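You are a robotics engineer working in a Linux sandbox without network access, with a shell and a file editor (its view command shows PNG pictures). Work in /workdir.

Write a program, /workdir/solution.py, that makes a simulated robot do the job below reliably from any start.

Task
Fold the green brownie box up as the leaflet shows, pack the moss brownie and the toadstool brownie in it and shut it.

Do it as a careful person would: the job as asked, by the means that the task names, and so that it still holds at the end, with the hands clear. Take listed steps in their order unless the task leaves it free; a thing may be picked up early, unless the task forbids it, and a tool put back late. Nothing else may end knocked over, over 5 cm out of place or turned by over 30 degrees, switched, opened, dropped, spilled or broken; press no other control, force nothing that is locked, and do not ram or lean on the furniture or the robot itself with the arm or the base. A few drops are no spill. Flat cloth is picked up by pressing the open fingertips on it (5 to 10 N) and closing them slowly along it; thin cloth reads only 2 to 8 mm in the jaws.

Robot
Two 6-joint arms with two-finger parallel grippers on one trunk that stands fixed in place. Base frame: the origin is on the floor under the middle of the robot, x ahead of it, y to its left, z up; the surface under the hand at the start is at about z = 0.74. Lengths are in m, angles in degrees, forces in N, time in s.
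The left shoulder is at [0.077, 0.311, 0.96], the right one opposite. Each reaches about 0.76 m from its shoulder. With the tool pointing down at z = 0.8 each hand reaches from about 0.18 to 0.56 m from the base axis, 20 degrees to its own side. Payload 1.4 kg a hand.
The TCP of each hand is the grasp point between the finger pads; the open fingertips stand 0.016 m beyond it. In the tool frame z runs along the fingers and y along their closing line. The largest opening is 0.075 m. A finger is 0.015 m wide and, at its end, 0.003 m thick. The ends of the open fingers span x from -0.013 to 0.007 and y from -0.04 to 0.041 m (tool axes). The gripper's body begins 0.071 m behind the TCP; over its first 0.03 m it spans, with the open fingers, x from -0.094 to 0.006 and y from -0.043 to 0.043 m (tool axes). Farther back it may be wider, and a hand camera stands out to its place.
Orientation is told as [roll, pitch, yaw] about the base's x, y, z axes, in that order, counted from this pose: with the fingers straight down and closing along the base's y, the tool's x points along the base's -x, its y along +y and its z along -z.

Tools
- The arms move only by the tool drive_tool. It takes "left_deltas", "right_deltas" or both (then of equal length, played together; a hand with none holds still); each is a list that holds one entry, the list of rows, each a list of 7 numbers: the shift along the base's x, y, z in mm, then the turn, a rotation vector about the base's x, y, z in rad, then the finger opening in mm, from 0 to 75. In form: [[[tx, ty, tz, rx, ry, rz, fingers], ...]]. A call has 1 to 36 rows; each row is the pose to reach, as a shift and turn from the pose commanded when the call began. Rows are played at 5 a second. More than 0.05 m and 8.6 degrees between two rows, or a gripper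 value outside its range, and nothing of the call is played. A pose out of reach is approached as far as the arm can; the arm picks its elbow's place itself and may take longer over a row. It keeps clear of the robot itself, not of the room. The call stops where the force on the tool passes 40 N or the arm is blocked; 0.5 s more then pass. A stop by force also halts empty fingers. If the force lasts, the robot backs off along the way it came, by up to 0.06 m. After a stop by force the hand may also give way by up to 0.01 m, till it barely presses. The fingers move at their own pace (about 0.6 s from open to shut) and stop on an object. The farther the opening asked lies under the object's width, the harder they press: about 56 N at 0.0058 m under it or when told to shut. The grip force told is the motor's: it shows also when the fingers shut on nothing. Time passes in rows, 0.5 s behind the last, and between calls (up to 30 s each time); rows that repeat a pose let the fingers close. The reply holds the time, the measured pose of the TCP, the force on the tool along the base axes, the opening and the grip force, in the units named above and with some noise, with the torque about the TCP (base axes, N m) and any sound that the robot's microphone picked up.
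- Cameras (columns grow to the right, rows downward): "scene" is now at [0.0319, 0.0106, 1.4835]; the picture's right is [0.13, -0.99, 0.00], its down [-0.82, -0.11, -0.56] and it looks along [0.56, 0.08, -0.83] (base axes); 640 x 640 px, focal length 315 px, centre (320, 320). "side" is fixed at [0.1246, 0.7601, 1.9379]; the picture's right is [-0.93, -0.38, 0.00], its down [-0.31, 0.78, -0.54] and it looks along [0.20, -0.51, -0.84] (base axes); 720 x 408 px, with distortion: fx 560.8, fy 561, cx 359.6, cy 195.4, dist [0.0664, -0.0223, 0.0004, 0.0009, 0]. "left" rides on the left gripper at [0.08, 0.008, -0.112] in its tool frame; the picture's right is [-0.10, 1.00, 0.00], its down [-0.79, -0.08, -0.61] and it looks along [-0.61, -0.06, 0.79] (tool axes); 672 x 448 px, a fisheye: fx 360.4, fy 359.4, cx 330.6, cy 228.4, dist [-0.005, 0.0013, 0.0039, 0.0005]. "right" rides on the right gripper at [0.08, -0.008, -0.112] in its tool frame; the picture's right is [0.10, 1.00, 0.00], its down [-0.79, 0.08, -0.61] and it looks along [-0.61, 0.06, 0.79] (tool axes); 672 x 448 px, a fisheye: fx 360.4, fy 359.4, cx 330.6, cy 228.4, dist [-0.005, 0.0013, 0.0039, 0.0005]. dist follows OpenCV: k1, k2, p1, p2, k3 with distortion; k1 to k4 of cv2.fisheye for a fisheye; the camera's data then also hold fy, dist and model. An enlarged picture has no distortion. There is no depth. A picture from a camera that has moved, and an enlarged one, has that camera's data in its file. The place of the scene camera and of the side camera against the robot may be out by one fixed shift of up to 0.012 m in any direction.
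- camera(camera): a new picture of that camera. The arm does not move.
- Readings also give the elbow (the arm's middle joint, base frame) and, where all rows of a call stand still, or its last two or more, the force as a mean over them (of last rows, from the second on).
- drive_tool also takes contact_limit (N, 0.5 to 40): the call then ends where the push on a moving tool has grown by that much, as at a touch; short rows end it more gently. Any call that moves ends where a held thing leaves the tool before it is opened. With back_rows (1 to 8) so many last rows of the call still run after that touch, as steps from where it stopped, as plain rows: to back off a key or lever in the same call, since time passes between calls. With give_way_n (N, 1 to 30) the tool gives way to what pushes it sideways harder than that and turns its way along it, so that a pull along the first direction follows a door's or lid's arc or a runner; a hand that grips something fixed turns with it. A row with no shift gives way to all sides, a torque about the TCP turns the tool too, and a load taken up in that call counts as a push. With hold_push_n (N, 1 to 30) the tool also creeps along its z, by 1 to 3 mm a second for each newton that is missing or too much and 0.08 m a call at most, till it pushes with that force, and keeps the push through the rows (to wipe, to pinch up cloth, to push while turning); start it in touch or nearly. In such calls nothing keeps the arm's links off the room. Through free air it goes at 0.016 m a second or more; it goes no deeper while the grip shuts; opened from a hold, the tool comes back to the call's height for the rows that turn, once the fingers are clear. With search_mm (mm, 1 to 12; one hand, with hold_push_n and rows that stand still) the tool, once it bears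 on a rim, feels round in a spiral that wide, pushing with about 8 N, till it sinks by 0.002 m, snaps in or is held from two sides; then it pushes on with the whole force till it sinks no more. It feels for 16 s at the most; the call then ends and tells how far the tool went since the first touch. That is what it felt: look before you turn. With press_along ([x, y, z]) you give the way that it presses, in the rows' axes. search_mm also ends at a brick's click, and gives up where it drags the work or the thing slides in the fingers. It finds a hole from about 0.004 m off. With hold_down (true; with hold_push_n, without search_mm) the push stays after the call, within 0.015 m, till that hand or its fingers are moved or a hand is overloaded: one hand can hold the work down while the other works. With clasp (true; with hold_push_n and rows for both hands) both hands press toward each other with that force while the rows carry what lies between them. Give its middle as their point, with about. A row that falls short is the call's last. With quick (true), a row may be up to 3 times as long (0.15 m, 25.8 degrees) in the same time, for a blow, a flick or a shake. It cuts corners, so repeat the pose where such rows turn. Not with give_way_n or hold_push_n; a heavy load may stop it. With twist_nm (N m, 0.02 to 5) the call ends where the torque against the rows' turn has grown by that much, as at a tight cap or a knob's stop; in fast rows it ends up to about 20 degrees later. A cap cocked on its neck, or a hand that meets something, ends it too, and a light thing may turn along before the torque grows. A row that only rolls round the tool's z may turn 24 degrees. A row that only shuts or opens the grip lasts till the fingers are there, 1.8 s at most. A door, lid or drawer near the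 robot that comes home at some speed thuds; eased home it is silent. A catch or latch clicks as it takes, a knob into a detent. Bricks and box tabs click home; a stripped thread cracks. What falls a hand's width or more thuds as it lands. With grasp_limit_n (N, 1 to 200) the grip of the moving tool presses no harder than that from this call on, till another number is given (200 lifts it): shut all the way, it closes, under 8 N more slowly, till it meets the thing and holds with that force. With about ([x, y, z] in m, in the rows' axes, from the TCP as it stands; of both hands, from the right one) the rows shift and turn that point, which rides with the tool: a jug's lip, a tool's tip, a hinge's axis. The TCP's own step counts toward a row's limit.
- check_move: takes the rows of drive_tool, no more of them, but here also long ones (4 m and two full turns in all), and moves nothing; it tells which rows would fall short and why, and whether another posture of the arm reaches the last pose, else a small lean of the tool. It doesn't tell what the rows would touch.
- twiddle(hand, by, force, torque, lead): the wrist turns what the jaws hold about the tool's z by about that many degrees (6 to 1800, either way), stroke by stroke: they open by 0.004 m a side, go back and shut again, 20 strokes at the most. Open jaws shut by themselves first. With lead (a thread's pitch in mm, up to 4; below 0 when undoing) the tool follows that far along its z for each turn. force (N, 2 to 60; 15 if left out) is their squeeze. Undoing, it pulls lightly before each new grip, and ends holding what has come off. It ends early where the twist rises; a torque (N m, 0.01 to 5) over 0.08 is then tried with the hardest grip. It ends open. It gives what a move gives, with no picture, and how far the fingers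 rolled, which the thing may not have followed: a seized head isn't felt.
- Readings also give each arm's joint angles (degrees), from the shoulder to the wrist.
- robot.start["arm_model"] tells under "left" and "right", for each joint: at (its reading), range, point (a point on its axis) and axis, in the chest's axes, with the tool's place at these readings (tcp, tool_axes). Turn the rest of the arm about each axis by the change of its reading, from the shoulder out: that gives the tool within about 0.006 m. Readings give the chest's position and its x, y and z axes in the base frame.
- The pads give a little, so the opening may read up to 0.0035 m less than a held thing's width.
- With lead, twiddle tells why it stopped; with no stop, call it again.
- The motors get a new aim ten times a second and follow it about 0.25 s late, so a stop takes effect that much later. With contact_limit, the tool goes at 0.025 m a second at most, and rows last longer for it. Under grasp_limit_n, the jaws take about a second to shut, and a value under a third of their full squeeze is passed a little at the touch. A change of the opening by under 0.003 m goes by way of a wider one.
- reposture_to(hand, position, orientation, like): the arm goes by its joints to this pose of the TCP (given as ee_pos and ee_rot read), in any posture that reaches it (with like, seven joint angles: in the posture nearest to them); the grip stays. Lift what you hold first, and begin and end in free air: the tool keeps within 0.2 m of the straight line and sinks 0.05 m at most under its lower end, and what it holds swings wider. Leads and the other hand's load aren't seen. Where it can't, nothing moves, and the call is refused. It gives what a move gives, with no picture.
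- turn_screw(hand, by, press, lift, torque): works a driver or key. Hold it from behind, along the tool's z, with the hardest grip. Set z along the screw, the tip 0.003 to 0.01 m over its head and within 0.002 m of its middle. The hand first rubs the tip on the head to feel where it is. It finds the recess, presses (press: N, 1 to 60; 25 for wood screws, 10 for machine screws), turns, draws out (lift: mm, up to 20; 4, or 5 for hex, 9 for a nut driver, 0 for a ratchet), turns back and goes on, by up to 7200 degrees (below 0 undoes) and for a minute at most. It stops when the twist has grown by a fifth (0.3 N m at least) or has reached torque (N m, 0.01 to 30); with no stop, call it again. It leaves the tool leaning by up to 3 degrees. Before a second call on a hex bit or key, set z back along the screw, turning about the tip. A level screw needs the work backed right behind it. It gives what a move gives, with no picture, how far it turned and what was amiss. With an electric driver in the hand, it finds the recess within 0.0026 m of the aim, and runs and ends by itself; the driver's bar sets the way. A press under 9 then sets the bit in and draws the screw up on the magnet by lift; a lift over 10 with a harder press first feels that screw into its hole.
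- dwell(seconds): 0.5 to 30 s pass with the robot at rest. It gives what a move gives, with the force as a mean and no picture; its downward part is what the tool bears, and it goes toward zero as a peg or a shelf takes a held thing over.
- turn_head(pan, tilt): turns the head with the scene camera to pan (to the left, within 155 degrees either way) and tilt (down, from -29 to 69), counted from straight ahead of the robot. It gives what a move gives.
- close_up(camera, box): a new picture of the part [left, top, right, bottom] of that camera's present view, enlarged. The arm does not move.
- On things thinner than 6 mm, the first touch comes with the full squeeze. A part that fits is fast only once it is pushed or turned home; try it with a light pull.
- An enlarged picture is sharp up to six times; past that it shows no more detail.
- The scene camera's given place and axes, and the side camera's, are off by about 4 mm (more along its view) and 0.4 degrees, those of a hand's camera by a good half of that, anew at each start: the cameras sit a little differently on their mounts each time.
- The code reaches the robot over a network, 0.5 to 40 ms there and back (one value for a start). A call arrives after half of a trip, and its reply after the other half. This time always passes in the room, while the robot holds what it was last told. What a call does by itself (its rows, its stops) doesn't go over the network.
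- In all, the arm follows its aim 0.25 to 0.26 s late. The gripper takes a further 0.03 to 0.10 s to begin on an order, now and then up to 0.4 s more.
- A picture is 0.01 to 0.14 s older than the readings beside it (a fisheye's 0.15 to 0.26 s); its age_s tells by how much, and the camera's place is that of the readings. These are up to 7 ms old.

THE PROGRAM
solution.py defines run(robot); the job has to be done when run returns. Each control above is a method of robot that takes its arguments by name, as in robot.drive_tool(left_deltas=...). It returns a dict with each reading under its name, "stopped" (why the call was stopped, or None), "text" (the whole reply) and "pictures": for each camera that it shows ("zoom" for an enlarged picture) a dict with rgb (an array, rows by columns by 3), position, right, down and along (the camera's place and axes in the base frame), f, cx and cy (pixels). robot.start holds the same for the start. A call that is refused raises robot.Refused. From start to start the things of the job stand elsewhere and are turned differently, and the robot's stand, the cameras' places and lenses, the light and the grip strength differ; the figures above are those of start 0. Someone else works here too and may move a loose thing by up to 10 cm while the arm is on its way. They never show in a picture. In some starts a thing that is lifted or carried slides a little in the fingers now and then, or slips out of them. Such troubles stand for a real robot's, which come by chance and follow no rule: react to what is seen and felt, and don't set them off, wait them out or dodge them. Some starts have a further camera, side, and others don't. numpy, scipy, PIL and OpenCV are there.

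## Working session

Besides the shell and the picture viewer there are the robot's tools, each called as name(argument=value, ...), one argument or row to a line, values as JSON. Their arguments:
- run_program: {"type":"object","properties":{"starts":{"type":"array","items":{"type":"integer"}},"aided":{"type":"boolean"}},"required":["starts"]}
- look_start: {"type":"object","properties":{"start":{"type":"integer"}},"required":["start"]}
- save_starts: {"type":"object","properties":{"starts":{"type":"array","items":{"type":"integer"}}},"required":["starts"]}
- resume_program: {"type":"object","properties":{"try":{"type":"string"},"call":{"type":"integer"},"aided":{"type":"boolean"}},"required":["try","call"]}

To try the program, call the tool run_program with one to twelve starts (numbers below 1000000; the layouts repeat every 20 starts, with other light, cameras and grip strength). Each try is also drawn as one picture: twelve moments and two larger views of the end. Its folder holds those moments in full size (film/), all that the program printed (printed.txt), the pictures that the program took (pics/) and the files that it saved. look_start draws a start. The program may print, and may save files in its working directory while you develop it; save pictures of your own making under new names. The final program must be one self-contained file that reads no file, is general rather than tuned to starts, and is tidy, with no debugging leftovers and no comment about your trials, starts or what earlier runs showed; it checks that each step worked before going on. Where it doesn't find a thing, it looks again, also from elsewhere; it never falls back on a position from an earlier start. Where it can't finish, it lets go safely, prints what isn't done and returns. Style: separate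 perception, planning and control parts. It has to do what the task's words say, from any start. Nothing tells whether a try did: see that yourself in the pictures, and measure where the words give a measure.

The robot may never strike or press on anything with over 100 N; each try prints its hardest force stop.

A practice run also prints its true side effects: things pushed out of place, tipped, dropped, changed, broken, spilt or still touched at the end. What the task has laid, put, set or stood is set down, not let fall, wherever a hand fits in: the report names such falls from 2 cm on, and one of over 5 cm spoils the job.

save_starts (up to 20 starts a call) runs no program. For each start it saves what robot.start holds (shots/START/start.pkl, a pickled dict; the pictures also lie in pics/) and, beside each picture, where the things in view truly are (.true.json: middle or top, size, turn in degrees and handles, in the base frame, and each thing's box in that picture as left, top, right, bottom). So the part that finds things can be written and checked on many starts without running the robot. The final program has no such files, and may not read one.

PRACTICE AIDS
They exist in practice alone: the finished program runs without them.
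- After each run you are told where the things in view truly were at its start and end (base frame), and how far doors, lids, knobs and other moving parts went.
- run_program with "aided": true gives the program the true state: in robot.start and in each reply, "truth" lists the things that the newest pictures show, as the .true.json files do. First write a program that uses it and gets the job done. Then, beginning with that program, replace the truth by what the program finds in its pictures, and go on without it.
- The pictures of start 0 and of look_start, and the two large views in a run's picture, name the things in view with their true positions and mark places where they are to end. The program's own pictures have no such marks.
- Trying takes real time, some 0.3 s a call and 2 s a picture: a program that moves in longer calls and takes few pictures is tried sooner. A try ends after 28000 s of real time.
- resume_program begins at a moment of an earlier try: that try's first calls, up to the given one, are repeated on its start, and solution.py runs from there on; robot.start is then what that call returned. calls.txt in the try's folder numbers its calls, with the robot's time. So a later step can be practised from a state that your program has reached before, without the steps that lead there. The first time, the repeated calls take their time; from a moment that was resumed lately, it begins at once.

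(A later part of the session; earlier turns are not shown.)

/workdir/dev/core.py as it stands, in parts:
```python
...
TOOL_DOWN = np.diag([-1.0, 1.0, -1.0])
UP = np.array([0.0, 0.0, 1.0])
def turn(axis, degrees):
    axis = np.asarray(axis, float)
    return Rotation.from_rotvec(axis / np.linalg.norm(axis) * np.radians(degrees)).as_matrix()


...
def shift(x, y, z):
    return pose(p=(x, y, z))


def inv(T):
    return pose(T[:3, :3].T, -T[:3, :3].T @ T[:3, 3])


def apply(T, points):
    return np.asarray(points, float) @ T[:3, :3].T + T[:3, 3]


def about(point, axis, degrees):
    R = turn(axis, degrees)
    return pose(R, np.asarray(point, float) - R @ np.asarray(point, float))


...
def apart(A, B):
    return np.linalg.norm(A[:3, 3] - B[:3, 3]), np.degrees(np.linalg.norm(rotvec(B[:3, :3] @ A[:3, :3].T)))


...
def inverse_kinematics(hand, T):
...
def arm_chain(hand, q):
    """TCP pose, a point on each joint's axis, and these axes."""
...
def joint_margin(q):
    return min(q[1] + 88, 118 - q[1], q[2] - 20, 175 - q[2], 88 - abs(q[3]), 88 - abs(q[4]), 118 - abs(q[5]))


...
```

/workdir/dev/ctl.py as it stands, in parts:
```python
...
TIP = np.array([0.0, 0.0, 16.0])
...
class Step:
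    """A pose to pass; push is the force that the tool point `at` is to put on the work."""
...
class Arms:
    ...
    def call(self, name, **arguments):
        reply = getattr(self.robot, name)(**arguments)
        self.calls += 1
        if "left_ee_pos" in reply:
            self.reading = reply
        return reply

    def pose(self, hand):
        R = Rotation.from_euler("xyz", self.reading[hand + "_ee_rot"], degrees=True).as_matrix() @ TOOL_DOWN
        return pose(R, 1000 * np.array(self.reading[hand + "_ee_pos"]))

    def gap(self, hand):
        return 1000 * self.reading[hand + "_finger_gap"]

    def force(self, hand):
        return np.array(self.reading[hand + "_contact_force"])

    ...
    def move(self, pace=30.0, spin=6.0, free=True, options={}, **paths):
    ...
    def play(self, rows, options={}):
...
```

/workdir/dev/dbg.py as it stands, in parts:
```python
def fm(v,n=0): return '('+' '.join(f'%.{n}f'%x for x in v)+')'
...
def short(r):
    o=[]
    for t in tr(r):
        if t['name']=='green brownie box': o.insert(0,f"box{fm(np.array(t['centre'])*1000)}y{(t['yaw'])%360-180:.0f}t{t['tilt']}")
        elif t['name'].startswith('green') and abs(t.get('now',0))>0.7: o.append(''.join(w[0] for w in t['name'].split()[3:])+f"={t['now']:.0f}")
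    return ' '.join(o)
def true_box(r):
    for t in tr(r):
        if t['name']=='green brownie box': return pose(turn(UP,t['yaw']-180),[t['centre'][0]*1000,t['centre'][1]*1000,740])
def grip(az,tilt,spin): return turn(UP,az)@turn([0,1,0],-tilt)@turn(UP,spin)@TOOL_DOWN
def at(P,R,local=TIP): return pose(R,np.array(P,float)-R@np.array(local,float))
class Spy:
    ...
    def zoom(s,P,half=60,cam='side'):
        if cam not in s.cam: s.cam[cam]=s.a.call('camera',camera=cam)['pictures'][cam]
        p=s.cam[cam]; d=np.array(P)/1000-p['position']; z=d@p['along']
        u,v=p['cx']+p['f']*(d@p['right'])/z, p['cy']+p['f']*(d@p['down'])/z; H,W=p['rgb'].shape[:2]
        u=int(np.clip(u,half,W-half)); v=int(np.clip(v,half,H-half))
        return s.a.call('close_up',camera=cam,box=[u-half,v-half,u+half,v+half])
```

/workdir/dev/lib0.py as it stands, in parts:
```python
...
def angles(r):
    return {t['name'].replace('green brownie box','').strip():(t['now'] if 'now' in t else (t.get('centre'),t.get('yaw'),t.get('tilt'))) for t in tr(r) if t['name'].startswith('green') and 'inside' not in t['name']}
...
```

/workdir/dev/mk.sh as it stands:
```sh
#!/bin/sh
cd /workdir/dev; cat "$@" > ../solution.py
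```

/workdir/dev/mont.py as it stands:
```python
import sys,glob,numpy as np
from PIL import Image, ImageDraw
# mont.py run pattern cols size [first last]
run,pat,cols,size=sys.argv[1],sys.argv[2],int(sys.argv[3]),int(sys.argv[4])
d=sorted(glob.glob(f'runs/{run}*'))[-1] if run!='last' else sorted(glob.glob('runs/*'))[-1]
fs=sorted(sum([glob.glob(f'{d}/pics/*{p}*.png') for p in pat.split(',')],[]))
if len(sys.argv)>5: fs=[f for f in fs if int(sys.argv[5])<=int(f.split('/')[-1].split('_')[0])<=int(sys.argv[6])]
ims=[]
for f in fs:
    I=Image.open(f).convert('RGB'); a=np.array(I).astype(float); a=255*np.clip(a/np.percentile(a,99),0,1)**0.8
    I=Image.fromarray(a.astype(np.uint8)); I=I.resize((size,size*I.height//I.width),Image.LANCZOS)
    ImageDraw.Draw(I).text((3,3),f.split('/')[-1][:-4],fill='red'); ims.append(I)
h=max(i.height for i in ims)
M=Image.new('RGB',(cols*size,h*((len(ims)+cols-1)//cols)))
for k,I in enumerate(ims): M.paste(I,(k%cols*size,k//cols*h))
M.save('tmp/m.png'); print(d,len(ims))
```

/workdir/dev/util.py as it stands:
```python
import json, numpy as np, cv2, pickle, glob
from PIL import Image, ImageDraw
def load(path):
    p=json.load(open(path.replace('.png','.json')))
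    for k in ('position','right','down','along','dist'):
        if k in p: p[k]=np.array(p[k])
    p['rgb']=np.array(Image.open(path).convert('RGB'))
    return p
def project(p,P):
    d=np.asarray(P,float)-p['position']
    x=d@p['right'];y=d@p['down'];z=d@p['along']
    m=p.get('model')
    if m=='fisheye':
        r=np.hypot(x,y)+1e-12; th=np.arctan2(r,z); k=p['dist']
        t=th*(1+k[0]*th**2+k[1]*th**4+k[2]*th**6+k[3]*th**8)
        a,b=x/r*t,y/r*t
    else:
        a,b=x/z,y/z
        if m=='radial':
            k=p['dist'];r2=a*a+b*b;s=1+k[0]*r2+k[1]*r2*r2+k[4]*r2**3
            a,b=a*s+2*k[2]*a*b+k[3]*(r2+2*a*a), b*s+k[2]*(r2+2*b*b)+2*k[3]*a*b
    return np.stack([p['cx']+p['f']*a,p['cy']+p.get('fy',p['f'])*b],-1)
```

View /workdir/tmp/m.png

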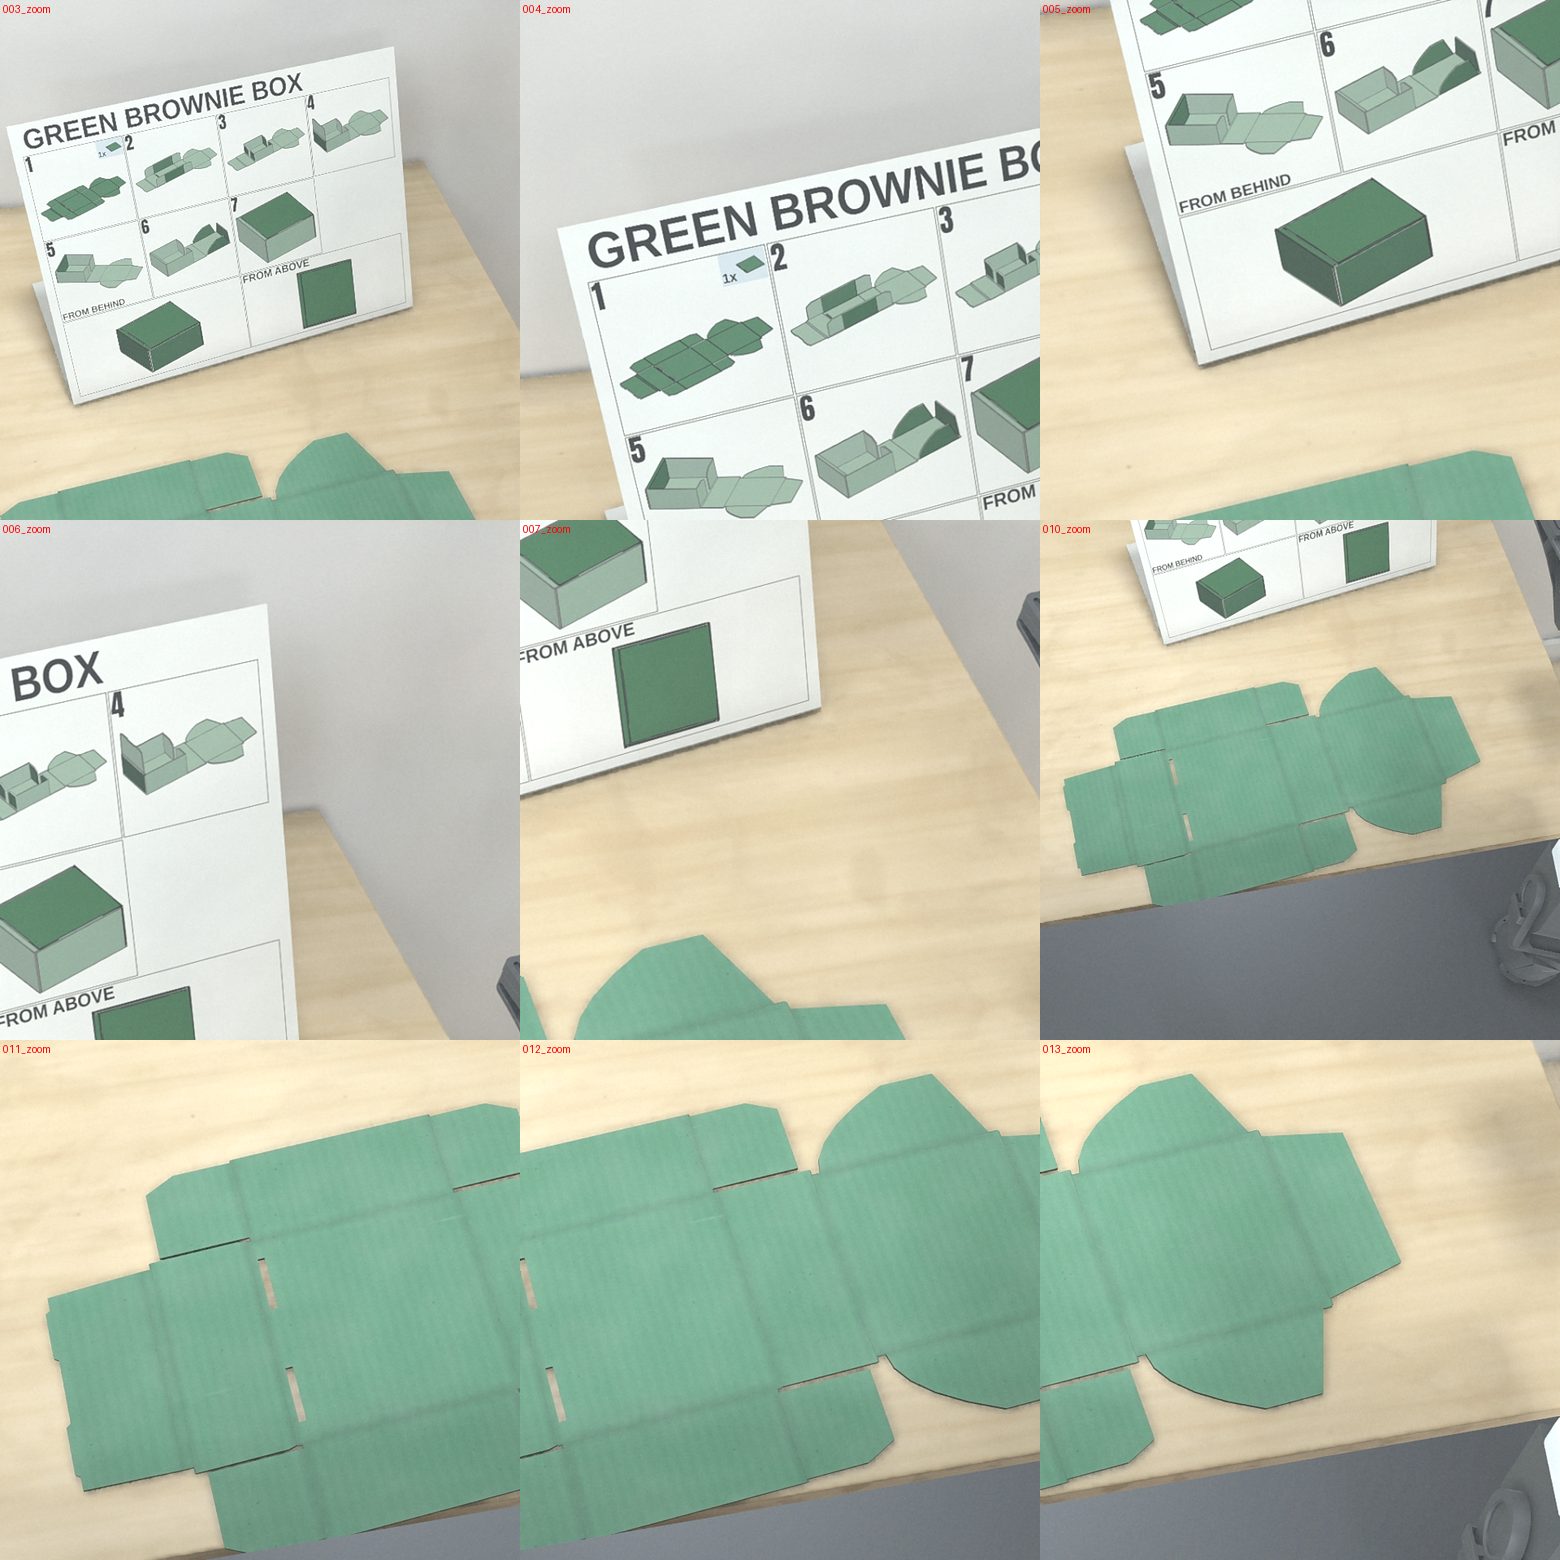

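```bash
cd /workdir; cat > tmp/top.py <<'E'
import sys; sys.path.insert(0,'dev')
from util import *
M=Image.new('RGB',(5*330,4*240))
for s in range(20):
    p=load(f'shots/{s}/pics/000_scene.png')
    X,Y=np.meshgrid(np.linspace(.9,.1,240),np.linspace(.45,-.65,330),indexing='ij')
    uv=project(p,np.stack([X,Y,X*0+.742],-1)).astype(np.float32)
    I=cv2.remap(p['rgb'],uv[...,0],uv[...,1],cv2.INTER_LINEAR).astype(float); I=255*np.clip(I/np.percentile(I,98),0,1)
    I=Image.fromarray(I.astype(np.uint8)); d=ImageDraw.Draw(I)
    t=json.load(open(f'shots/{s}/pics/000_scene.true.json')); t=t['things'] if isinstance(t,dict) else t
    b=[q for q in t if q['name']=='green brownie box'][0]
    d.text((3,3),f"{s}: {b['centre'][0]:.2f} {b['centre'][1]:.2f} {b['yaw']%360-180:.0f}",fill='red')
    for x in (.2,.4,.6):
        for y in (-.4,-.2,0,.2):
            u,v=(.45-y)*300,(.9-x)*300; d.line([u-2,v,u+2,v],fill='blue'); d.line([u,v-2,u,v+2],fill='blue')
    M.paste(I,(s%5*330,s//5*240))
M.save('tmp/m.png')
E
python3 tmp/top.py; python3 -c "import mujoco" 2>&1 | tail -1; which gcc g++ cc
```

```text
which: no gcc in (/usr/local/sbin:/usr/local/bin:/usr/sbin:/usr/bin:/sbin:/bin)
which: no g++ in (/usr/local/sbin:/usr/local/bin:/usr/sbin:/usr/bin:/sbin:/bin)
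which: no cc in (/usr/local/sbin:/usr/local/bin:/usr/sbin:/usr/bin:/sbin:/bin)
```

View /workdir/tmp/m.png

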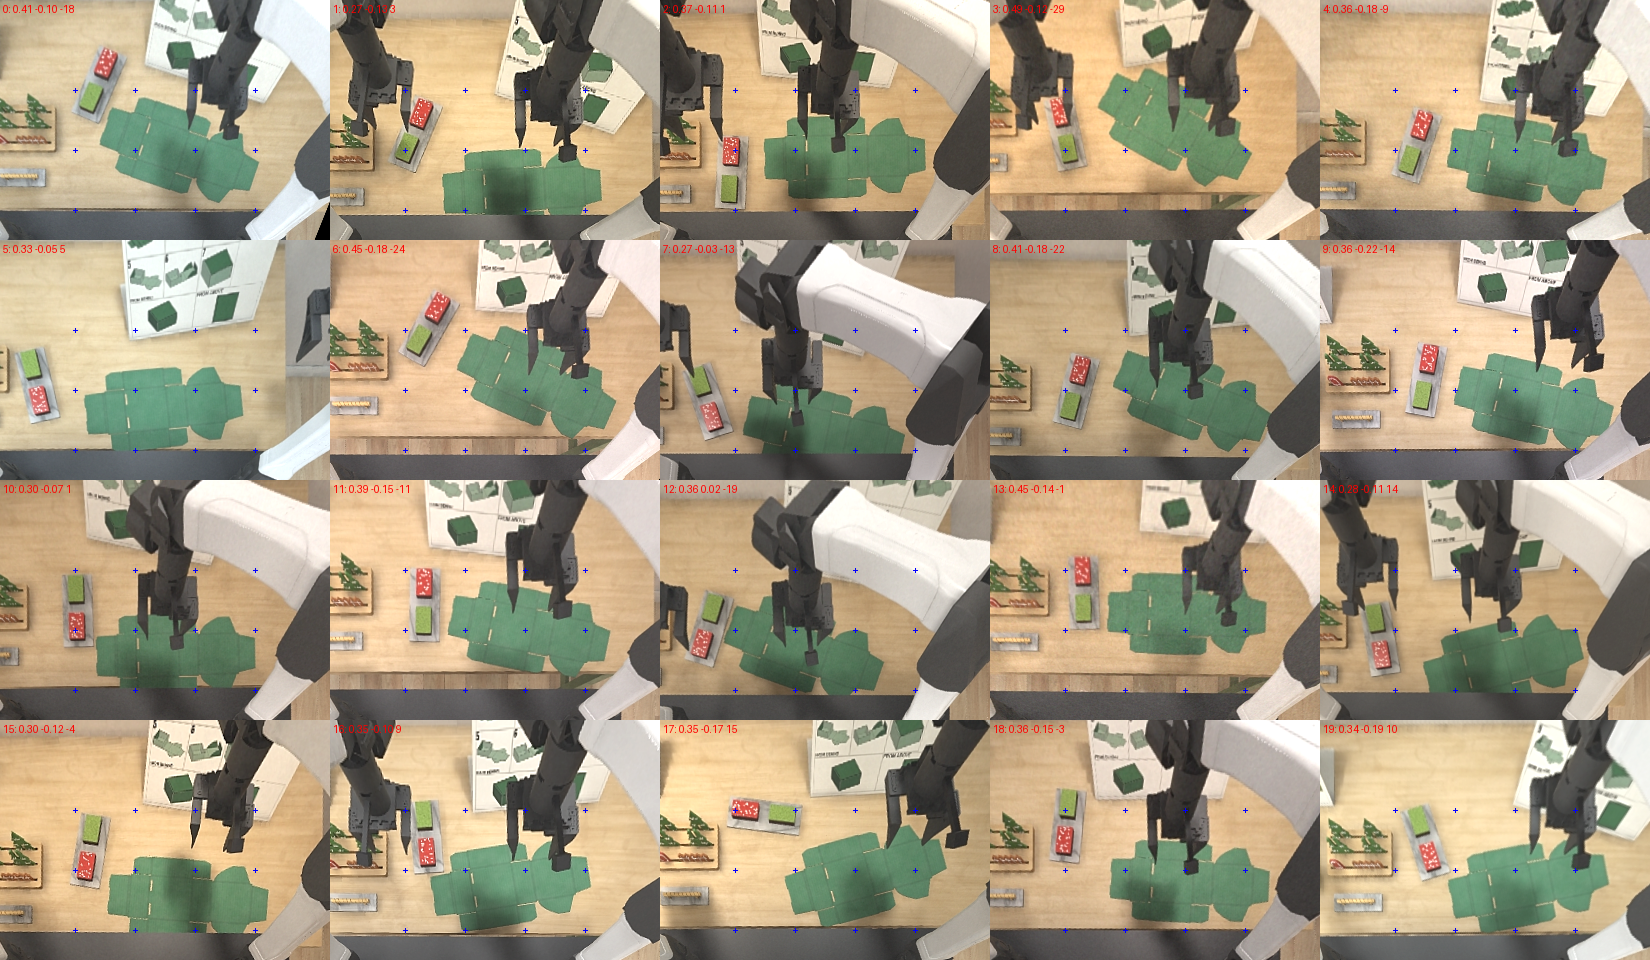

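```bash
cd /workdir; python3 -c "import mujoco; print(mujoco.__version__)"; python3 -c "import numba; print(numba.__version__)" 2>&1 | tail -1; python3 --version; nproc; free -g | head -2
```

```text
3.10.0
ModuleNotFoundError: No module named 'numba'
Python 3.13.15
2
               total        used        free      shared  buff/cache   available
Mem:               3           0           3           0           0           3
```

```bash
cd /workdir; cat > dev/box.py <<'E'


TABLE, CARD = 740.0, 3.0


def _mirrored(half):
    return half + [(-x, y) for x, y in reversed(half)]


def _cut_pattern():
    """Panel name -> (parent, direction from its crease outward, the crease's offset, outline), lying flat."""
    front, back = (0, 1), (0, -1)
    panels = {"base": (None, None, None, _mirrored([(71.5, -71.5), (71.5, 71.5)])),
              "front wall": ("base", front, 71.5, _mirrored([(73, 71.5), (73, 134.7)])),
              "wall top": ("front wall", front, 134.7, _mirrored([(69, 134.7), (69, 141.3)])),
              "inner wall": ("wall top", front, 141.3,
                             _mirrored([(69, 141.3), (66, 202), (56, 202), (54, 205), (24, 205), (22, 202)])),
              "back wall": ("base", back, 71.5, _mirrored([(71.5, -134.7), (71.5, -71.5)])),
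              "lid": ("back wall", back, 134.7, _mirrored([(67.5, -266.5), (67.5, -134.7)])),
              "flap": ("lid", back, 266.5, _mirrored([(50, -320), (62, -266.5)]))}
    side = [(71.5, -68.3), (134.6, -68.3), (134.6, 68.3), (71.5, 68.3)]
    ear = [(74.5, 68.3), (132.5, 68.3), (132.5, 108), (122.5, 128), (74.5, 128)]
    wing = [(67, -259), (121.5, -237.5), (121.5, -200.5), (110, -178), (100, -162), (88.5, -150), (77.5, -142.5),
            (67, -140)]
    for name, s in (("near", -1), ("far", 1)):
        panels[name + " side"] = ("base", (s, 0), 71.5, [(s * x, y) for x, y in side][::s])
        panels[name + " wing"] = ("lid", (s, 0), 67.0, [(s * x, y) for x, y in wing][::s])
        for end, t in (("front", 1), ("back", -1)):
            panels[f"{name} {end} ear"] = (name + " side", (0, t), 68.3, [(s * x, t * y) for x, y in ear][::s * t])
    return panels


PANELS = _cut_pattern()
CREASES = list(PANELS)[1:]


def panel_poses(base, angles):
    """Where each panel's flat pattern has got to; a crease's angle is 0 when flat and 90 when folded up."""
    poses = {"base": base}
    for name in CREASES:
        parent, (x, y), offset, _ = PANELS[name]
        poses[name] = poses[parent] @ about((x * offset, y * offset, CARD / 2), (y, -x, 0), angles.get(name, 0.0))
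    return poses


def crease_frame(name):
    """Flat frame on a panel's crease: x points out over the panel, y along the crease, z up."""
    _, (x, y), offset, _ = PANELS[name]
    return pose(np.array([[x, -y, 0], [y, x, 0], [0, 0, 1.0]]), (x * offset, y * offset, CARD / 2))
E
cat > dev/off.py <<'E'
# offline clearance checks and drawings
import numpy as np, cv2, os
D=os.path.dirname(os.path.abspath(__file__))
for f in ('core.py','box.py','ctl.py','dbg.py'): exec(open(f'{D}/{f}').read())
from scipy.spatial import cKDTree, ConvexHull
def fill(V,step=5):
    V=np.array(V,float); H=ConvexHull(V); P=[]
    for s in H.simplices:
        a,b,c=V[s]; n=int(max(np.linalg.norm(b-a),np.linalg.norm(c-a),np.linalg.norm(c-b))/step)+1
        i,j=np.meshgrid(np.arange(n+1),np.arange(n+1)); m=i+j<=n
        P.append(a+np.outer(i[m]/n,b-a)+np.outer(j[m]/n,c-a))
    P=np.vstack(P); return P[np.unique(np.round(P/step*1.5),axis=0,return_index=True)[1]]
def cube(x0,x1,y0,y1,z0,z1): return [(x,y,z) for x in(x0,x1) for y in(y0,y1) for z in(z0,z1)]
def cyl(a,b,r):
    a,b=np.array(a,float),np.array(b,float); d=(b-a)/np.linalg.norm(b-a); u=np.cross(d,[.3,.5,.8]); u/=np.linalg.norm(u); v=np.cross(d,u)
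    return [e+r*(np.cos(t)*u+np.sin(t)*v) for e in(a,b) for t in np.arange(10)*np.pi/5]
SEC=[(16,-6,3),(-6,-24,8),(-28,-50,14),(-55,-94,20),(-71,-94,20)]
FIN=[[(x,y,z) for z,w,t in SEC[i:i+2] for x in(6,w) for y in(0,t)] for i in range(4)]
BODY=[cube(-94,6,-43,43,-101,-71),cyl((-44,0,-101),(-44,0,-140),30),cyl((-44,0,-140),(-44,0,-195),36),cube(78,112,-22,22,-140,-105),cube(-14,85,-4,4,-130,-120)]
FINP=np.vstack([fill(f,3) for f in FIN]); BODYP=np.vstack([fill(b,7) for b in BODY])
def hand_parts(T,gap):
    o=[apply(T,np.array(f)*[1,s,1]+[0,s*gap/2,0]) for f in FIN for s in(1,-1)]
    return o+[apply(T,b) for b in BODY]
def hand_cloud(T,gap): return apply(T,np.vstack([FINP*[1,s,1]+[0,s*gap/2,0] for s in(1,-1)]+[BODYP]))
def arm_caps(h,T):
    _,p,_=arm_chain(h,inverse_kinematics(h,T)); return [(p[1],p[2],45),(p[2],p[3],38),(p[3],p[4],40)]
def capdist(P,caps):
    o=1e9
    for a,b,r in caps:
        t=np.clip((P-a)@(b-a)/((b-a)@(b-a)),0,1); o=min(o,np.linalg.norm(P-a-np.outer(t,b-a),axis=1).min()-r)
    return o
def hands_gap(TL,gL,TR,gR):
    L,R=hand_cloud(TL,gL)[::3],hand_cloud(TR,gR)[::3]; cl,cr=arm_caps('left',TL),arm_caps('right',TR)
    d=cKDTree(L).query(R)[0].min()
    return min(d,capdist(L,cr),capdist(R,cl),*[capdist(np.linspace(a,b,12),cr)-r for a,b,r in cl])
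def margin(h,T):
    q=inverse_kinematics(h,T); e=apart(arm_chain(h,q)[0],T)[0]
    return joint_margin(q) if e<1 else -e
def panel_gap(P,T,name):
    Q=apply(inv(T),P); poly=np.array(PANELS[name][3],float); a=poly; b=np.roll(poly,-1,0)
    t=np.clip(np.einsum('nkd,kd->nk',Q[:,None,:2]-a,b-a)/((b-a)**2).sum(1),0,1)
    d=np.linalg.norm(Q[:,None,:2]-a-t[...,None]*(b-a),axis=2).min(1)
    ins=(((a[:,1]>Q[:,1:2])!=(b[:,1]>Q[:,1:2]))&(Q[:,:1]<(b[:,0]-a[:,0])*(Q[:,1:2]-a[:,1])/(b[:,1]-a[:,1]+1e-9)+a[:,0])).sum(1)%2
    return (np.hypot(d*(1-ins),Q[:,2]-1.5)-1.5).min()
def box_gaps(T,gap,B,ang,skip=25,lim=12):
    P=hand_cloud(T,gap); P=P[apply(inv(T),P)[:,2]<16-skip]; ps=panel_poses(B,ang)
    o={n:panel_gap(P[::2],ps[n],n) for n in PANELS}; o['table']=P[:,2].min()-TABLE
    return {k:round(v) for k,v in o.items() if v<lim}
def draw(B,ang,hands,views=((200,35),(180,89),(270,10)),size=420,span=520,centre=None):
    polys=[]; ps=panel_poses(B,ang); c=B[:3,3]+[0,0,50] if centre is None else np.array(centre)
    for n in PANELS: polys.append((apply(ps[n],[(x,y,1.5) for x,y in PANELS[n][3]]),(60,170,90),n))
    for h,(T,g) in hands.items():
        for V in hand_parts(T,g)+[np.array(cyl(a,b,r)) for a,b,r in arm_caps(h,T)[1:]]:
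            for s in ConvexHull(V).simplices: polys.append((V[s],(200,120,120) if h=='left' else (120,120,210),None))
    out=[]
    for az,el in views:
        w=np.array([np.cos(np.radians(az))*np.cos(np.radians(el)),np.sin(np.radians(az))*np.cos(np.radians(el)),np.sin(np.radians(el))])
        r=np.cross(UP,w); r/=np.linalg.norm(r); u=np.cross(w,r)
        I=np.full((size,size,3),245,np.uint8); Z=np.full((size,size),-1e9); yy,xx=np.mgrid[:size,:size]
        for V,col,n in polys:
            q=np.c_[(V-c)@r*size/span+size/2,size/2-(V-c)@u*size/span,(V-c)@w]
            N=np.cross(q[1]-q[0],q[2]-q[0]); N/=np.linalg.norm(N)+1e-9
            if abs(N[2])<1e-3: continue
            m=np.zeros((size,size),np.uint8); cv2.fillPoly(m,[np.int32(q[:,:2].round())],1)
            if n: cv2.polylines(m,[np.int32(q[:,:2].round())],True,2)
            k=m>0; z=np.clip(q[0,2]-(N[0]*(xx[k]-q[0,0])+N[1]*(yy[k]-q[0,1]))/N[2],q[:,2].min(),q[:,2].max()); f=z>Z[k]
            iy,ix=yy[k][f],xx[k][f]; Z[iy,ix]=z[f]; I[iy,ix]=np.outer(np.where(m[iy,ix]==2,.4,.55+.45*abs(N[2])),col)
        out.append(I)
    return np.hstack(out)
def save(rows): cv2.imwrite('/workdir/tmp/m.png',np.vstack(rows)[...,::-1])
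E
cat > tmp/t1.py <<'E'
import sys; sys.path.insert(0,'dev')
from off import *
B=pose(p=(370,-170,740))
def pusher(name,v,th,roll,lean,gap,spin,r=50):
    F=crease_frame(name); s=F[0,0]
    R=turn([0,1,0],s*roll)@turn([1,0,0],lean)@turn(UP,spin)@TOOL_DOWN
    k=np.sign(R[:,1]@F[:3,0])
    P=apply(F,[r*np.cos(np.radians(th)),0,r*np.sin(np.radians(th))+1]); P[1]=v
    return B@at(P,R,[0,k*gap/2,16])
rows=[]
for name,H,roll,done in (('far side',(-25,25),8,{}),('near side',(25,25),30,{'far side':90})):
  best=[]
  for lean in (0,15,25):
   for az in (-90,-75,-60):
    for tilt in (25,35,45):
     for spin in (-90,-45,0,45,90):
      TL=B@at([*H,3],grip(az,tilt,spin))
      if margin('left',TL)<5: continue
      bg=min([min(box_gaps(TL,0,B,{**done,name:th},skip=30,lim=99).values()) for th in (90,130,165)])
      if bg<8: continue
      hg=min(hands_gap(TL,0,pusher(name,-25,th,roll,lean,g,90),g) for th,g in ((5,75),(90,40),(165,30)))
      mg=min(margin('right',pusher(name,-25,th,roll,lean,g,90,r)) for th,g,r in ((0,75,70),(90,40,50),(165,30,50)))
      best.append((round(hg),bg,round(mg),lean,az,tilt,spin))
  best.sort(reverse=True); print(name,best[:8])
  _,_,_,lean,az,tilt,spin=best[0]
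  rows.append(draw(B,{**done,name:160},{'left':(B@at([*H,3],grip(az,tilt,spin)),0),'right':(pusher(name,-25,165,roll,lean,30,90),30)}))
save(rows)
E
time python3 tmp/t1.py
```

```text
far side [(45, 14, 36, 25, -60, 45, -90), (43, 14, 36, 25, -75, 45, -90), (30, 14, 34, 15, -60, 45, -90), (29, 19, 36, 25, -60, 35, -90), (28, 15, 36, 25, -60, 45, -45), (27, 15, 36, 25, -75, 45, -45), (26, 19, 36, 25, -75, 35, -90), (25, 15, 36, 25, -90, 45, -45)]
near side [(8, 11, -4, 25, -90, 35, 0), (7, 19, -4, 25, -75, 35, 0), (6, 22, -4, 25, -75, 25, 0), (4, 17, -4, 25, -60, 25, 0), (4, 17, -4, 25, -90, 25, 0), (4, 9, -4, 25, -60, 35, 0), (3, 11, 1, 15, -90, 35, 0), (2, 17, 1, 15, -90, 25, 0)]
real	0m28.972s
user	0m28.274s
sys	0m0.796s
```

View /workdir/tmp/m.png

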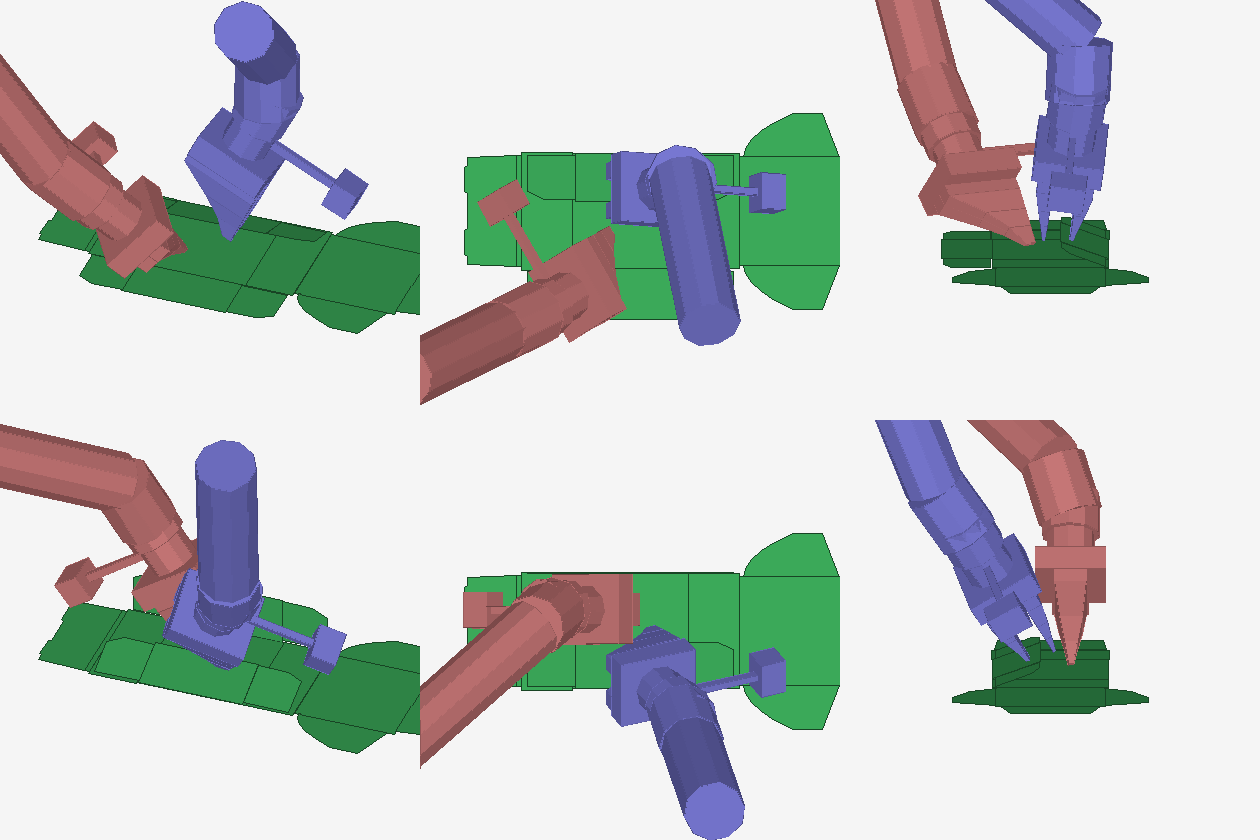

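```bash
cd /workdir; cat > dev/e8.py <<'E'


class Lab:
    def __init__(s,robot):
        s.a=Arms(robot); s.spy=Spy(s.a); s.B=true_box(robot.start)
    def look(s,tag='',P=(0,0,30),cam='side',half=60):
        r=s.spy.zoom(apply(s.B,P),half,cam); B=true_box(r)
        if B is not None: s.B=B
        print(s.a.calls,tag,short(r),'FL',fm(s.a.force('left')),'FR',fm(s.a.force('right')))
    def hold(s,h,P,R,gap=0,f=25):
        a=s.a; a.move(**{h:[Step(s.B@shift(0,0,110)@at(P,R),gap),Step(s.B@shift(0,0,25)@at(P,R))]})
        a.move(**{h:[Step(s.B@shift(0,0,14)@at(P,R))]})
        a.move(**{h:[Step(s.B@shift(0,0,4)@at(P,R),rows=2),Step(s.B@shift(0,0,2)@at(P,R),push=[0,0,-f],rows=4)]})
    def lift(s,h,dz=110):
        a=s.a; T=a.pose(h); a.move(**{h:[Step(T,rows=3),Step(shift(0,0,dz)@T)]},free=False)
    def flip(s,h,name,L,spin,v=0,roll=27):
        a=s.a; F=s.B@crease_frame(name)@shift(0,v,-1.5); ax=-F[:3,1]
        R=turn([0,1,0],-1)@turn(UP,spin)@TOOL_DOWN; k=np.sign(R[0,1]); tout=[0,k*37.5,16]
        a.move(**{h:[Step(F@at([L+6,0,120],R,tout),75),Step(F@at([L+6,0,25],R,tout))]})
        for z in (14,8): a.move(**{h:[Step(F@at([L+6,0,z],R,tout))]})
        a.move(**{h:[Step(F@at([L+6,0,3],R,tout)),Step(F@at([L+6,0,0],R,tout),push=[0,0,-22],rows=4)]})
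        ms=[]
        for i in range(12):
            M=(np.array(a.reading[h+'_moment'])-np.cross(a.pose(h)[:3,2]*.016,a.force(h)))@ax; ms.append(M)
            if abs(M)<0.3 or M*ms[0]<0 and M<0: break
            A=a.aim[h]; a.play({h:[(about(apply(A,TIP),ax,0.8*np.sign(M))@A,75)]})
        a.play({h:[(a.aim[h],L-8)]*6},dict(grasp_limit_n=12)); print('level',fm(ms,2),'gap',a.gap(h))
        T=a.pose(h); tin=[0,-k*a.gap(h)/2,16]; piv=apply(T,tin)
        a.move(**{h:[Step(about(piv,ax,d)@T,push=[0,0,-22],at=tin) for d in range(3,roll+1,3)]}); s.look('rolled')
        a.play({h:[(a.aim[h],75)]*3}); s.lift(h,50); s.look('flipped')
def run(robot):
    s=Lab(robot); a=s.a; h='right'
    a.move(left=[Step(at([300,300,950],grip(0,0,0)))])
    R=grip(0,0,0); s.hold(h,[0,-30,0],R,75,15); s.look('held')
    G=pose(p=(370,-170,740)); T=a.pose(h); T2=G@inv(s.B)@T
    a.move(right=[Step(T2,push=[0,0,-15])],pace=8); s.look('dragged'); print(fm(a.pose(h)[:3,3]-T2[:3,3])); s.lift(h); s.look('up')
    s.flip(h,'far side',63,180,v=-25)
    s.hold('left',[-25,25,0],grip(-60,40,-90)); s.look('held')
    F=s.B@crease_frame('far side')@shift(0,-25,0)
    R=turn([0,1,0],10)@turn([1,0,0],20)@turn(UP,90)@TOOL_DOWN; k=np.sign(R[0,1])
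    def arc(d,r=48,g=None):
        g=float(np.interp(d,[30,90],[75,30]))
        return Step(F@at([r*np.cos(np.radians(d)),0,r*np.sin(np.radians(d))+1],R,[0,k*g/2,16]),g)
    a.move(right=[Step(shift(0,0,40)@arc(0,75).T,75),Step(shift(0,0,12)@arc(0,75).T)])
    a.move(right=[arc(2,72)]); s.look('beside')
    a.move(pace=6,right=[arc(4,50)]); s.look('under')
    last=5
    for top,wait in ((30,0),(60,0),(90,0),(120,0),(145,0),(160,0),(175,0),(175,20)):
        a.move(pace=8,right=[arc(d) for d in np.linspace(last,top,8)]); s.look(top)
        if wait: a.call('dwell',seconds=wait); s.look('waited')
        last=max(top*.6-30,5)
        a.move(pace=8,right=[arc(d) for d in np.linspace(top,last,8)]); s.look('back')
    a.call('dwell',seconds=30); s.look('wait')
    a.call('dwell',seconds=30); s.look('wait')
E
dev/mk.sh core.py box.py ctl.py dbg.py e8.py; python3 - <<'E'
import sys; sys.path.insert(0,'/workdir/dev')
from off import *
for sp in (90,-90): print(sp,(turn(UP,sp)@TOOL_DOWN)[:,0].round(), (turn(UP,sp)@TOOL_DOWN)[:,1].round())
E
sed -i "s/'far side',63,180/'far side',63,90/" dev/e8.py; dev/mk.sh core.py box.py ctl.py dbg.py e8.py; ls shots/2/pics
```

```text
90 [-0. -1.  0.] [-1.  0.  0.]
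-90 [-0.  1.  0.] [1. 0. 0.]
000_left.json
000_left.png
000_left.true.json
000_right.json
000_right.png
000_right.true.json
000_scene.json
000_scene.png
000_scene.true.json
000_side.json
000_side.png
000_side.true.json
```

run_program(
  starts=[2],
  aided=true,
)

```text
start 2: the program crashed; ended at 47 s after 33 calls; force stops 1, the hardest at 40 N; side effects: bake box is still touched; picture: runs/016_start2/film.png
truly, at the start (base frame, m): green brownie box middle [0.368, -0.106, 0.741], turned -179.0 degrees; moss brownie middle [0.259, 0.208, 0.758], turned -93.0 degrees; green brownie box inside top [0.368, -0.108, 0.743], turned -179.0 degrees; toadstool brownie middle [0.379, 0.202, 0.758], turned -93.0 degrees; green brownie box right side middle [0.265, -0.109, 0.741], turned to -0.0 degrees (shut 90.0, open 0.0); green brownie box front wall middle [0.366, -0.003, 0.741], turned to -0.0 degrees (shut 90.0, open 0.0); green brownie box right front ear middle [0.263, -0.011, 0.741], turned to -0.0 degrees (shut 90.0, open 0.0); green brownie box wall top middle [0.366, 0.032, 0.741], turned to -0.0 degrees (shut 90.0, open 0.0); green brownie box inner wall middle [0.365, 0.066, 0.741], turned to -0.0 degrees (shut 90.0, open 0.0); green brownie box right back ear middle [0.267, -0.206, 0.741], turned to 0.0 degrees (shut 90.0, open 0.0); green brownie box back wall middle [0.371, -0.21, 0.741], turned to -0.0 degrees (shut 90.0, open 0.0); green brownie box left side middle [0.472, -0.104, 0.741], turned to -0.0 degrees (shut 90.0, open 0.0); green brownie box left front ear middle [0.469, -0.007, 0.741], turned to -0.0 degrees (shut 90.0, open 0.0); marble brownie board middle [0.319, 0.205, 0.744], turned -93.0 degrees; green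 brownie box left back ear middle [0.473, -0.202, 0.741], turned to 0.0 degrees (shut 90.0, open 0.0); green brownie box lid middle [0.373, -0.308, 0.741], turned to -0.0 degrees (shut 90.0, open 0.0)
truly, at the end (base frame, m): green brownie box middle [0.379, -0.152, 0.741], turned -180.0 degrees; moss brownie middle [0.259, 0.208, 0.758], turned -93.0 degrees; green brownie box inside top [0.379, -0.154, 0.743], turned -180.0 degrees; toadstool brownie middle [0.379, 0.202, 0.758], turned -93.0 degrees; green brownie box front wall middle [0.379, -0.049, 0.742], turned to 0.1 degrees (shut 90.0, open 0.0); green brownie box right side middle [0.276, -0.153, 0.742], turned to 0.2 degrees (shut 90.0, open 0.0); green brownie box left side middle [0.482, -0.152, 0.742], turned to 0.6 degrees (shut 90.0, open 0.0); green brownie box right front ear middle [0.276, -0.055, 0.742], turned to 0.1 degrees (shut 90.0, open 0.0); green brownie box wall top middle [0.379, -0.014, 0.742], turned to -0.0 degrees (shut 90.0, open 0.0); green brownie box left back ear middle [0.483, -0.25, 0.742], turned to 0.2 degrees (shut 90.0, open 0.0); green brownie box inner wall middle [0.379, 0.02, 0.742], turned to -0.0 degrees (shut 90.0, open 0.0); green brownie box back wall middle [0.38, -0.256, 0.742], turned to 0.0 degrees (shut 90.0, open 0.0); green brownie box left front ear middle [0.482, -0.054, 0.742], turned to 0.0 degrees (shut 90.0, open 0.0); green brownie box right back ear middle [0.277, -0.25, 0.742], turned to 0.5 degrees (shut 90.0, open 0.0); green brownie box left lid wing middle [0.47, -0.357, 0.742], turned to 0.1 degrees (shut 90.0, open 0.0); green brownie box lid middle [0.38, -0.354, 0.742], turned to -0.0 degrees (shut 90.0, open 0.0)
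truly, parts that move: green brownie box right side turns from 90 (shut) to 0 (open) degrees: -0 at the start, -0 to 0.2 on the way, 0.2 at the end; green brownie box front wall turns from 90 (shut) to 0 (open) degrees: -0 at the start, -0 to 0.2 on the way, 0.1 at the end; green brownie box right front ear turns from 90 (shut) to 0 (open) degrees: -0 at the start, -0 to 0.1 on the way, 0.1 at the end; green brownie box wall top turns from 90 (shut) to 0 (open) degrees: -0 at the start, -0 to -0 on the way, -0 at the end; green brownie box inner wall turns from 90 (shut) to 0 (open) degrees: -0 at the start, -0 to -0 on the way, -0 at the end; green brownie box right back ear turns from 90 (shut) to 0 (open) degrees: 0 at the start, 0 to 0.5 on the way, 0.5 at the end; green brownie box back wall turns from 90 (shut) to 0 (open) degrees: -0 at the start, -0 to 0.1 on the way, 0 at the end; green brownie box left side turns from 90 (shut) to 0 (open) degrees: -0 at the start, -0 to 0.6 on the way, 0.6 at the end
6 held box(368 -106 741)y1t0 FL (0 -1 3) FR (0 1 20)
8 dragged box(372 -144 741)y0t0 FL (0 -1 3) FR (4 8 14)
(2 23 3)
10 up box(372 -145 742)y0t0 FL (1 -2 3) FR (-2 -1 -4)
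level (-0.82 -0.74 -0.76 -0.72 -0.74 -0.67 -0.41 1.28 1.00 -0.47 -0.15) gap 69.3
27 rolled box(375 -145 741)y0t0 FL (0 -1 2) FR (1 0 22)
30 flipped box(375 -145 741)y0t0 FL (-0 -0 1) FR (-1 -1 -2)
Traceback (most recent call last):
  File "solution.py", line 321, in run
    s.hold('left',[-25,25,0],grip(-60,40,-90)); s.look('held')
    ~~~~~~^^^^^^^^^^^^^^^^^^^^^^^^^^^^^^^^^^^^
  File "solution.py", line 296, in hold
    a.move(**{h:[Step(s.B@shift(0,0,4)@at(P,R),rows=2),Step(s.B@shift(0,0,2)@at(P,R),push=[0,0,-f],rows=4)]})
    ~~~~~~^^^^^^^^^^^^^^^^^^^^^^^^^^^^^^^^^^^^^^^^^^^^^^^^^^^^^^^^^^^^^^^^^^^^^^^^^^^^^^^^^^^^^^^^^^^^^^^^^^^
  File "solution.py", line 226, in move
    reply = self.play({h: rows for h, (rows, _) in planned.items()}, options)
  File "solution.py", line 252, in play
    raise Blocked(cut)
<run_path>.Blocked: stopped in row 6 (left hand): the force on the tool passed its limit at 40 N (the readings are from after the stop); the commanded pose is now the measured one
```

```bash
cd /workdir; python3 dev/mont.py last zoom 3 500 20 40; cat runs/016_start2/calls.txt | cut -c1-150 | sed -n 10,32p
```

```text
runs/016_start2 2
10 10.3 s close_up
11 14.9 s drive_tool
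12 15.6 s drive_tool
13 16.6 s drive_tool
14 18.1 s drive_tool
15 18.9 s drive_tool
16 19.6 s drive_tool
17 20.4 s drive_tool
18 21.1 s drive_tool
19 21.8 s drive_tool
20 22.6 s drive_tool
21 23.3 s drive_tool
22 24.0 s drive_tool
23 24.8 s drive_tool
24 25.5 s drive_tool
25 32.0 s drive_tool
26 34.9 s drive_tool
27 34.9 s close_up
28 36.2 s drive_tool
29 37.8 s drive_tool
30 37.8 s close_up
31 44.1 s drive_tool
32 44.9 s drive_tool
```

View /workdir/tmp/m.png

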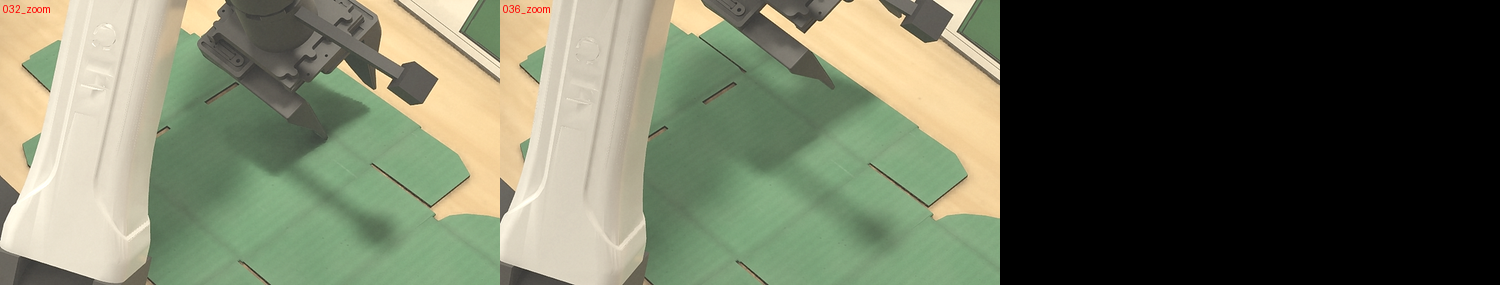

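```bash
cd /workdir; python3 - <<'E'
s=open('dev/e8.py').read()
lab=s[:s.index("    def flip")]
open('dev/lab.py','w').write(lab)
E
cat > dev/e9.py <<'E'
def flip(s,h,name,L,spin,v,pinch,push,frac,stages,rate,pic=False):
    a=s.a; F=s.B@crease_frame(name)@shift(0,v,-1.5); ax=-F[:3,1]
    R=turn([0,1,0],5)@turn(UP,spin)@TOOL_DOWN; k=np.sign(R[0,1]); g=min(75,L+14); tout=[0,k*g/2,16]
    a.move(**{h:[Step(F@at([L+5,0,100],R,tout),g),Step(F@at([L+5,0,25],R,tout))]},options=dict(grasp_limit_n=pinch))
    for z in (14,8): a.move(**{h:[Step(F@at([L+5,0,z],R,tout))]})
    a.move(**{h:[Step(F@at([L+5,0,3],R,tout)),Step(F@at([L+5,0,0],R,tout),push=[0,0,-push],at=tout,rows=4)]})
    ms=[]; piv=apply(a.pose(h),tout)
    for i in range(30):
        M=(np.array(a.reading[h+'_moment'])-np.cross(a.pose(h)[:3,2]*.016,a.force(h)))@ax; ms.append(M)
        if M<max(ms)-frac*a.force(h)[2]*g/1000: break
        A=a.aim[h]; a.play({h:[(about(apply(A,TIP),ax,0.6)@A,g)]})
    tl=lambda: np.degrees(np.arcsin(a.pose(h)[:3,2]@F[:3,0]))
    print(name,'level',fm(ms[-8:],2),len(ms),'F',fm(a.force(h)),'tilt %.1f'%tl())
    if pic: a.call('camera',camera=h)
    a.play({h:[(a.aim[h],L-10)]},dict(grasp_limit_n=pinch)); print('gap',a.gap(h),a.reading[h+'_grip_force'],'M %.2f'%((np.array(a.reading[h+'_moment'])-np.cross(a.pose(h)[:3,2]*.016,a.force(h)))@ax))
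    T=a.pose(h); tin=[0,-k*a.gap(h)/2,16]; piv=apply(T,tin); d0=0
    for d1 in stages:
        a.move(**{h:[Step(about(piv,ax,d)@T,push=[0,0,-push],at=tin) for d in np.arange(d0+rate,d1+.1,rate)]},spin=8); d0=d1
        r=s.spy.zoom(F[:3,3],60); print(' roll %.0f gap %.1f'%(tl(),a.gap(h)),a.reading[h+'_grip_force'],fm(a.force(h)),short(r).split('t0')[-1])
        if pic: a.call('camera',camera=h)
    a.play({h:[(a.aim[h],75)]*3}); s.lift(h,60); s.look('flipped',apply(inv(s.B),F[:3,3]))
def run(robot):
    s=Lab(robot); a=s.a; h='right'
    a.move(left=[Step(at([300,300,950],grip(0,0,0)))])
    flip(s,h,'far side',63,90,-25,18,26,0.4,(6,12,18,24,30,36),6,True)
    flip(s,h,'far wing',54.5,90,-219,18,26,0.4,(36,),6)
    flip(s,h,'near wing',54.5,-90,219,24,26,0.4,(30,),6)
    flip(s,h,'near side',63,-90,25,12,26,0.4,(30,),6)
    flip(s,h,'flap',53.5,90,0,12,20,0.4,(36,),6)
    flip(s,h,'inner wall',60.7,-90,0,18,26,0.7,(36,),6)
E
dev/mk.sh core.py box.py ctl.py dbg.py lab.py e9.py; python3 - <<'E'
import sys; sys.path.insert(0,'/workdir/dev')
from off import *
for n,sp,v in (('far side',90,-25),('far wing',90,-219),('near wing',-90,219),('near side',-90,25),('flap',90,0),('inner wall',-90,0)):
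    F=pose(p=(368,-106,740))@crease_frame(n)@shift(0,v,0); R=turn(UP,sp)@TOOL_DOWN
    print(n,F[:3,3],(F[:3,:3]@R)[:,0].round(),[round(margin('right',F@pose(turn([0,1,0],-d))@at([30,0,0],R))) for d in (0,30,36)])
E
```

```text
far side [ 439.5 -131.   741.5] [-0. -1.  0.] [39, 58, 54]
far wing [ 435.  -325.   741.5] [-0. -1.  0.] [31, 31, 31]
near wing [ 301.  -325.   741.5] [ 0. -1.  0.] [26, 31, 24]
near side [ 296.5 -131.   741.5] [ 0. -1.  0.] [47, 27, 19]
flap [ 368.  -372.5  741.5] [-1.  0.  0.] [54, 58, 52]
inner wall [368.   35.3 741.5] [-1. -0.  0.] [27, 65, 59]
```

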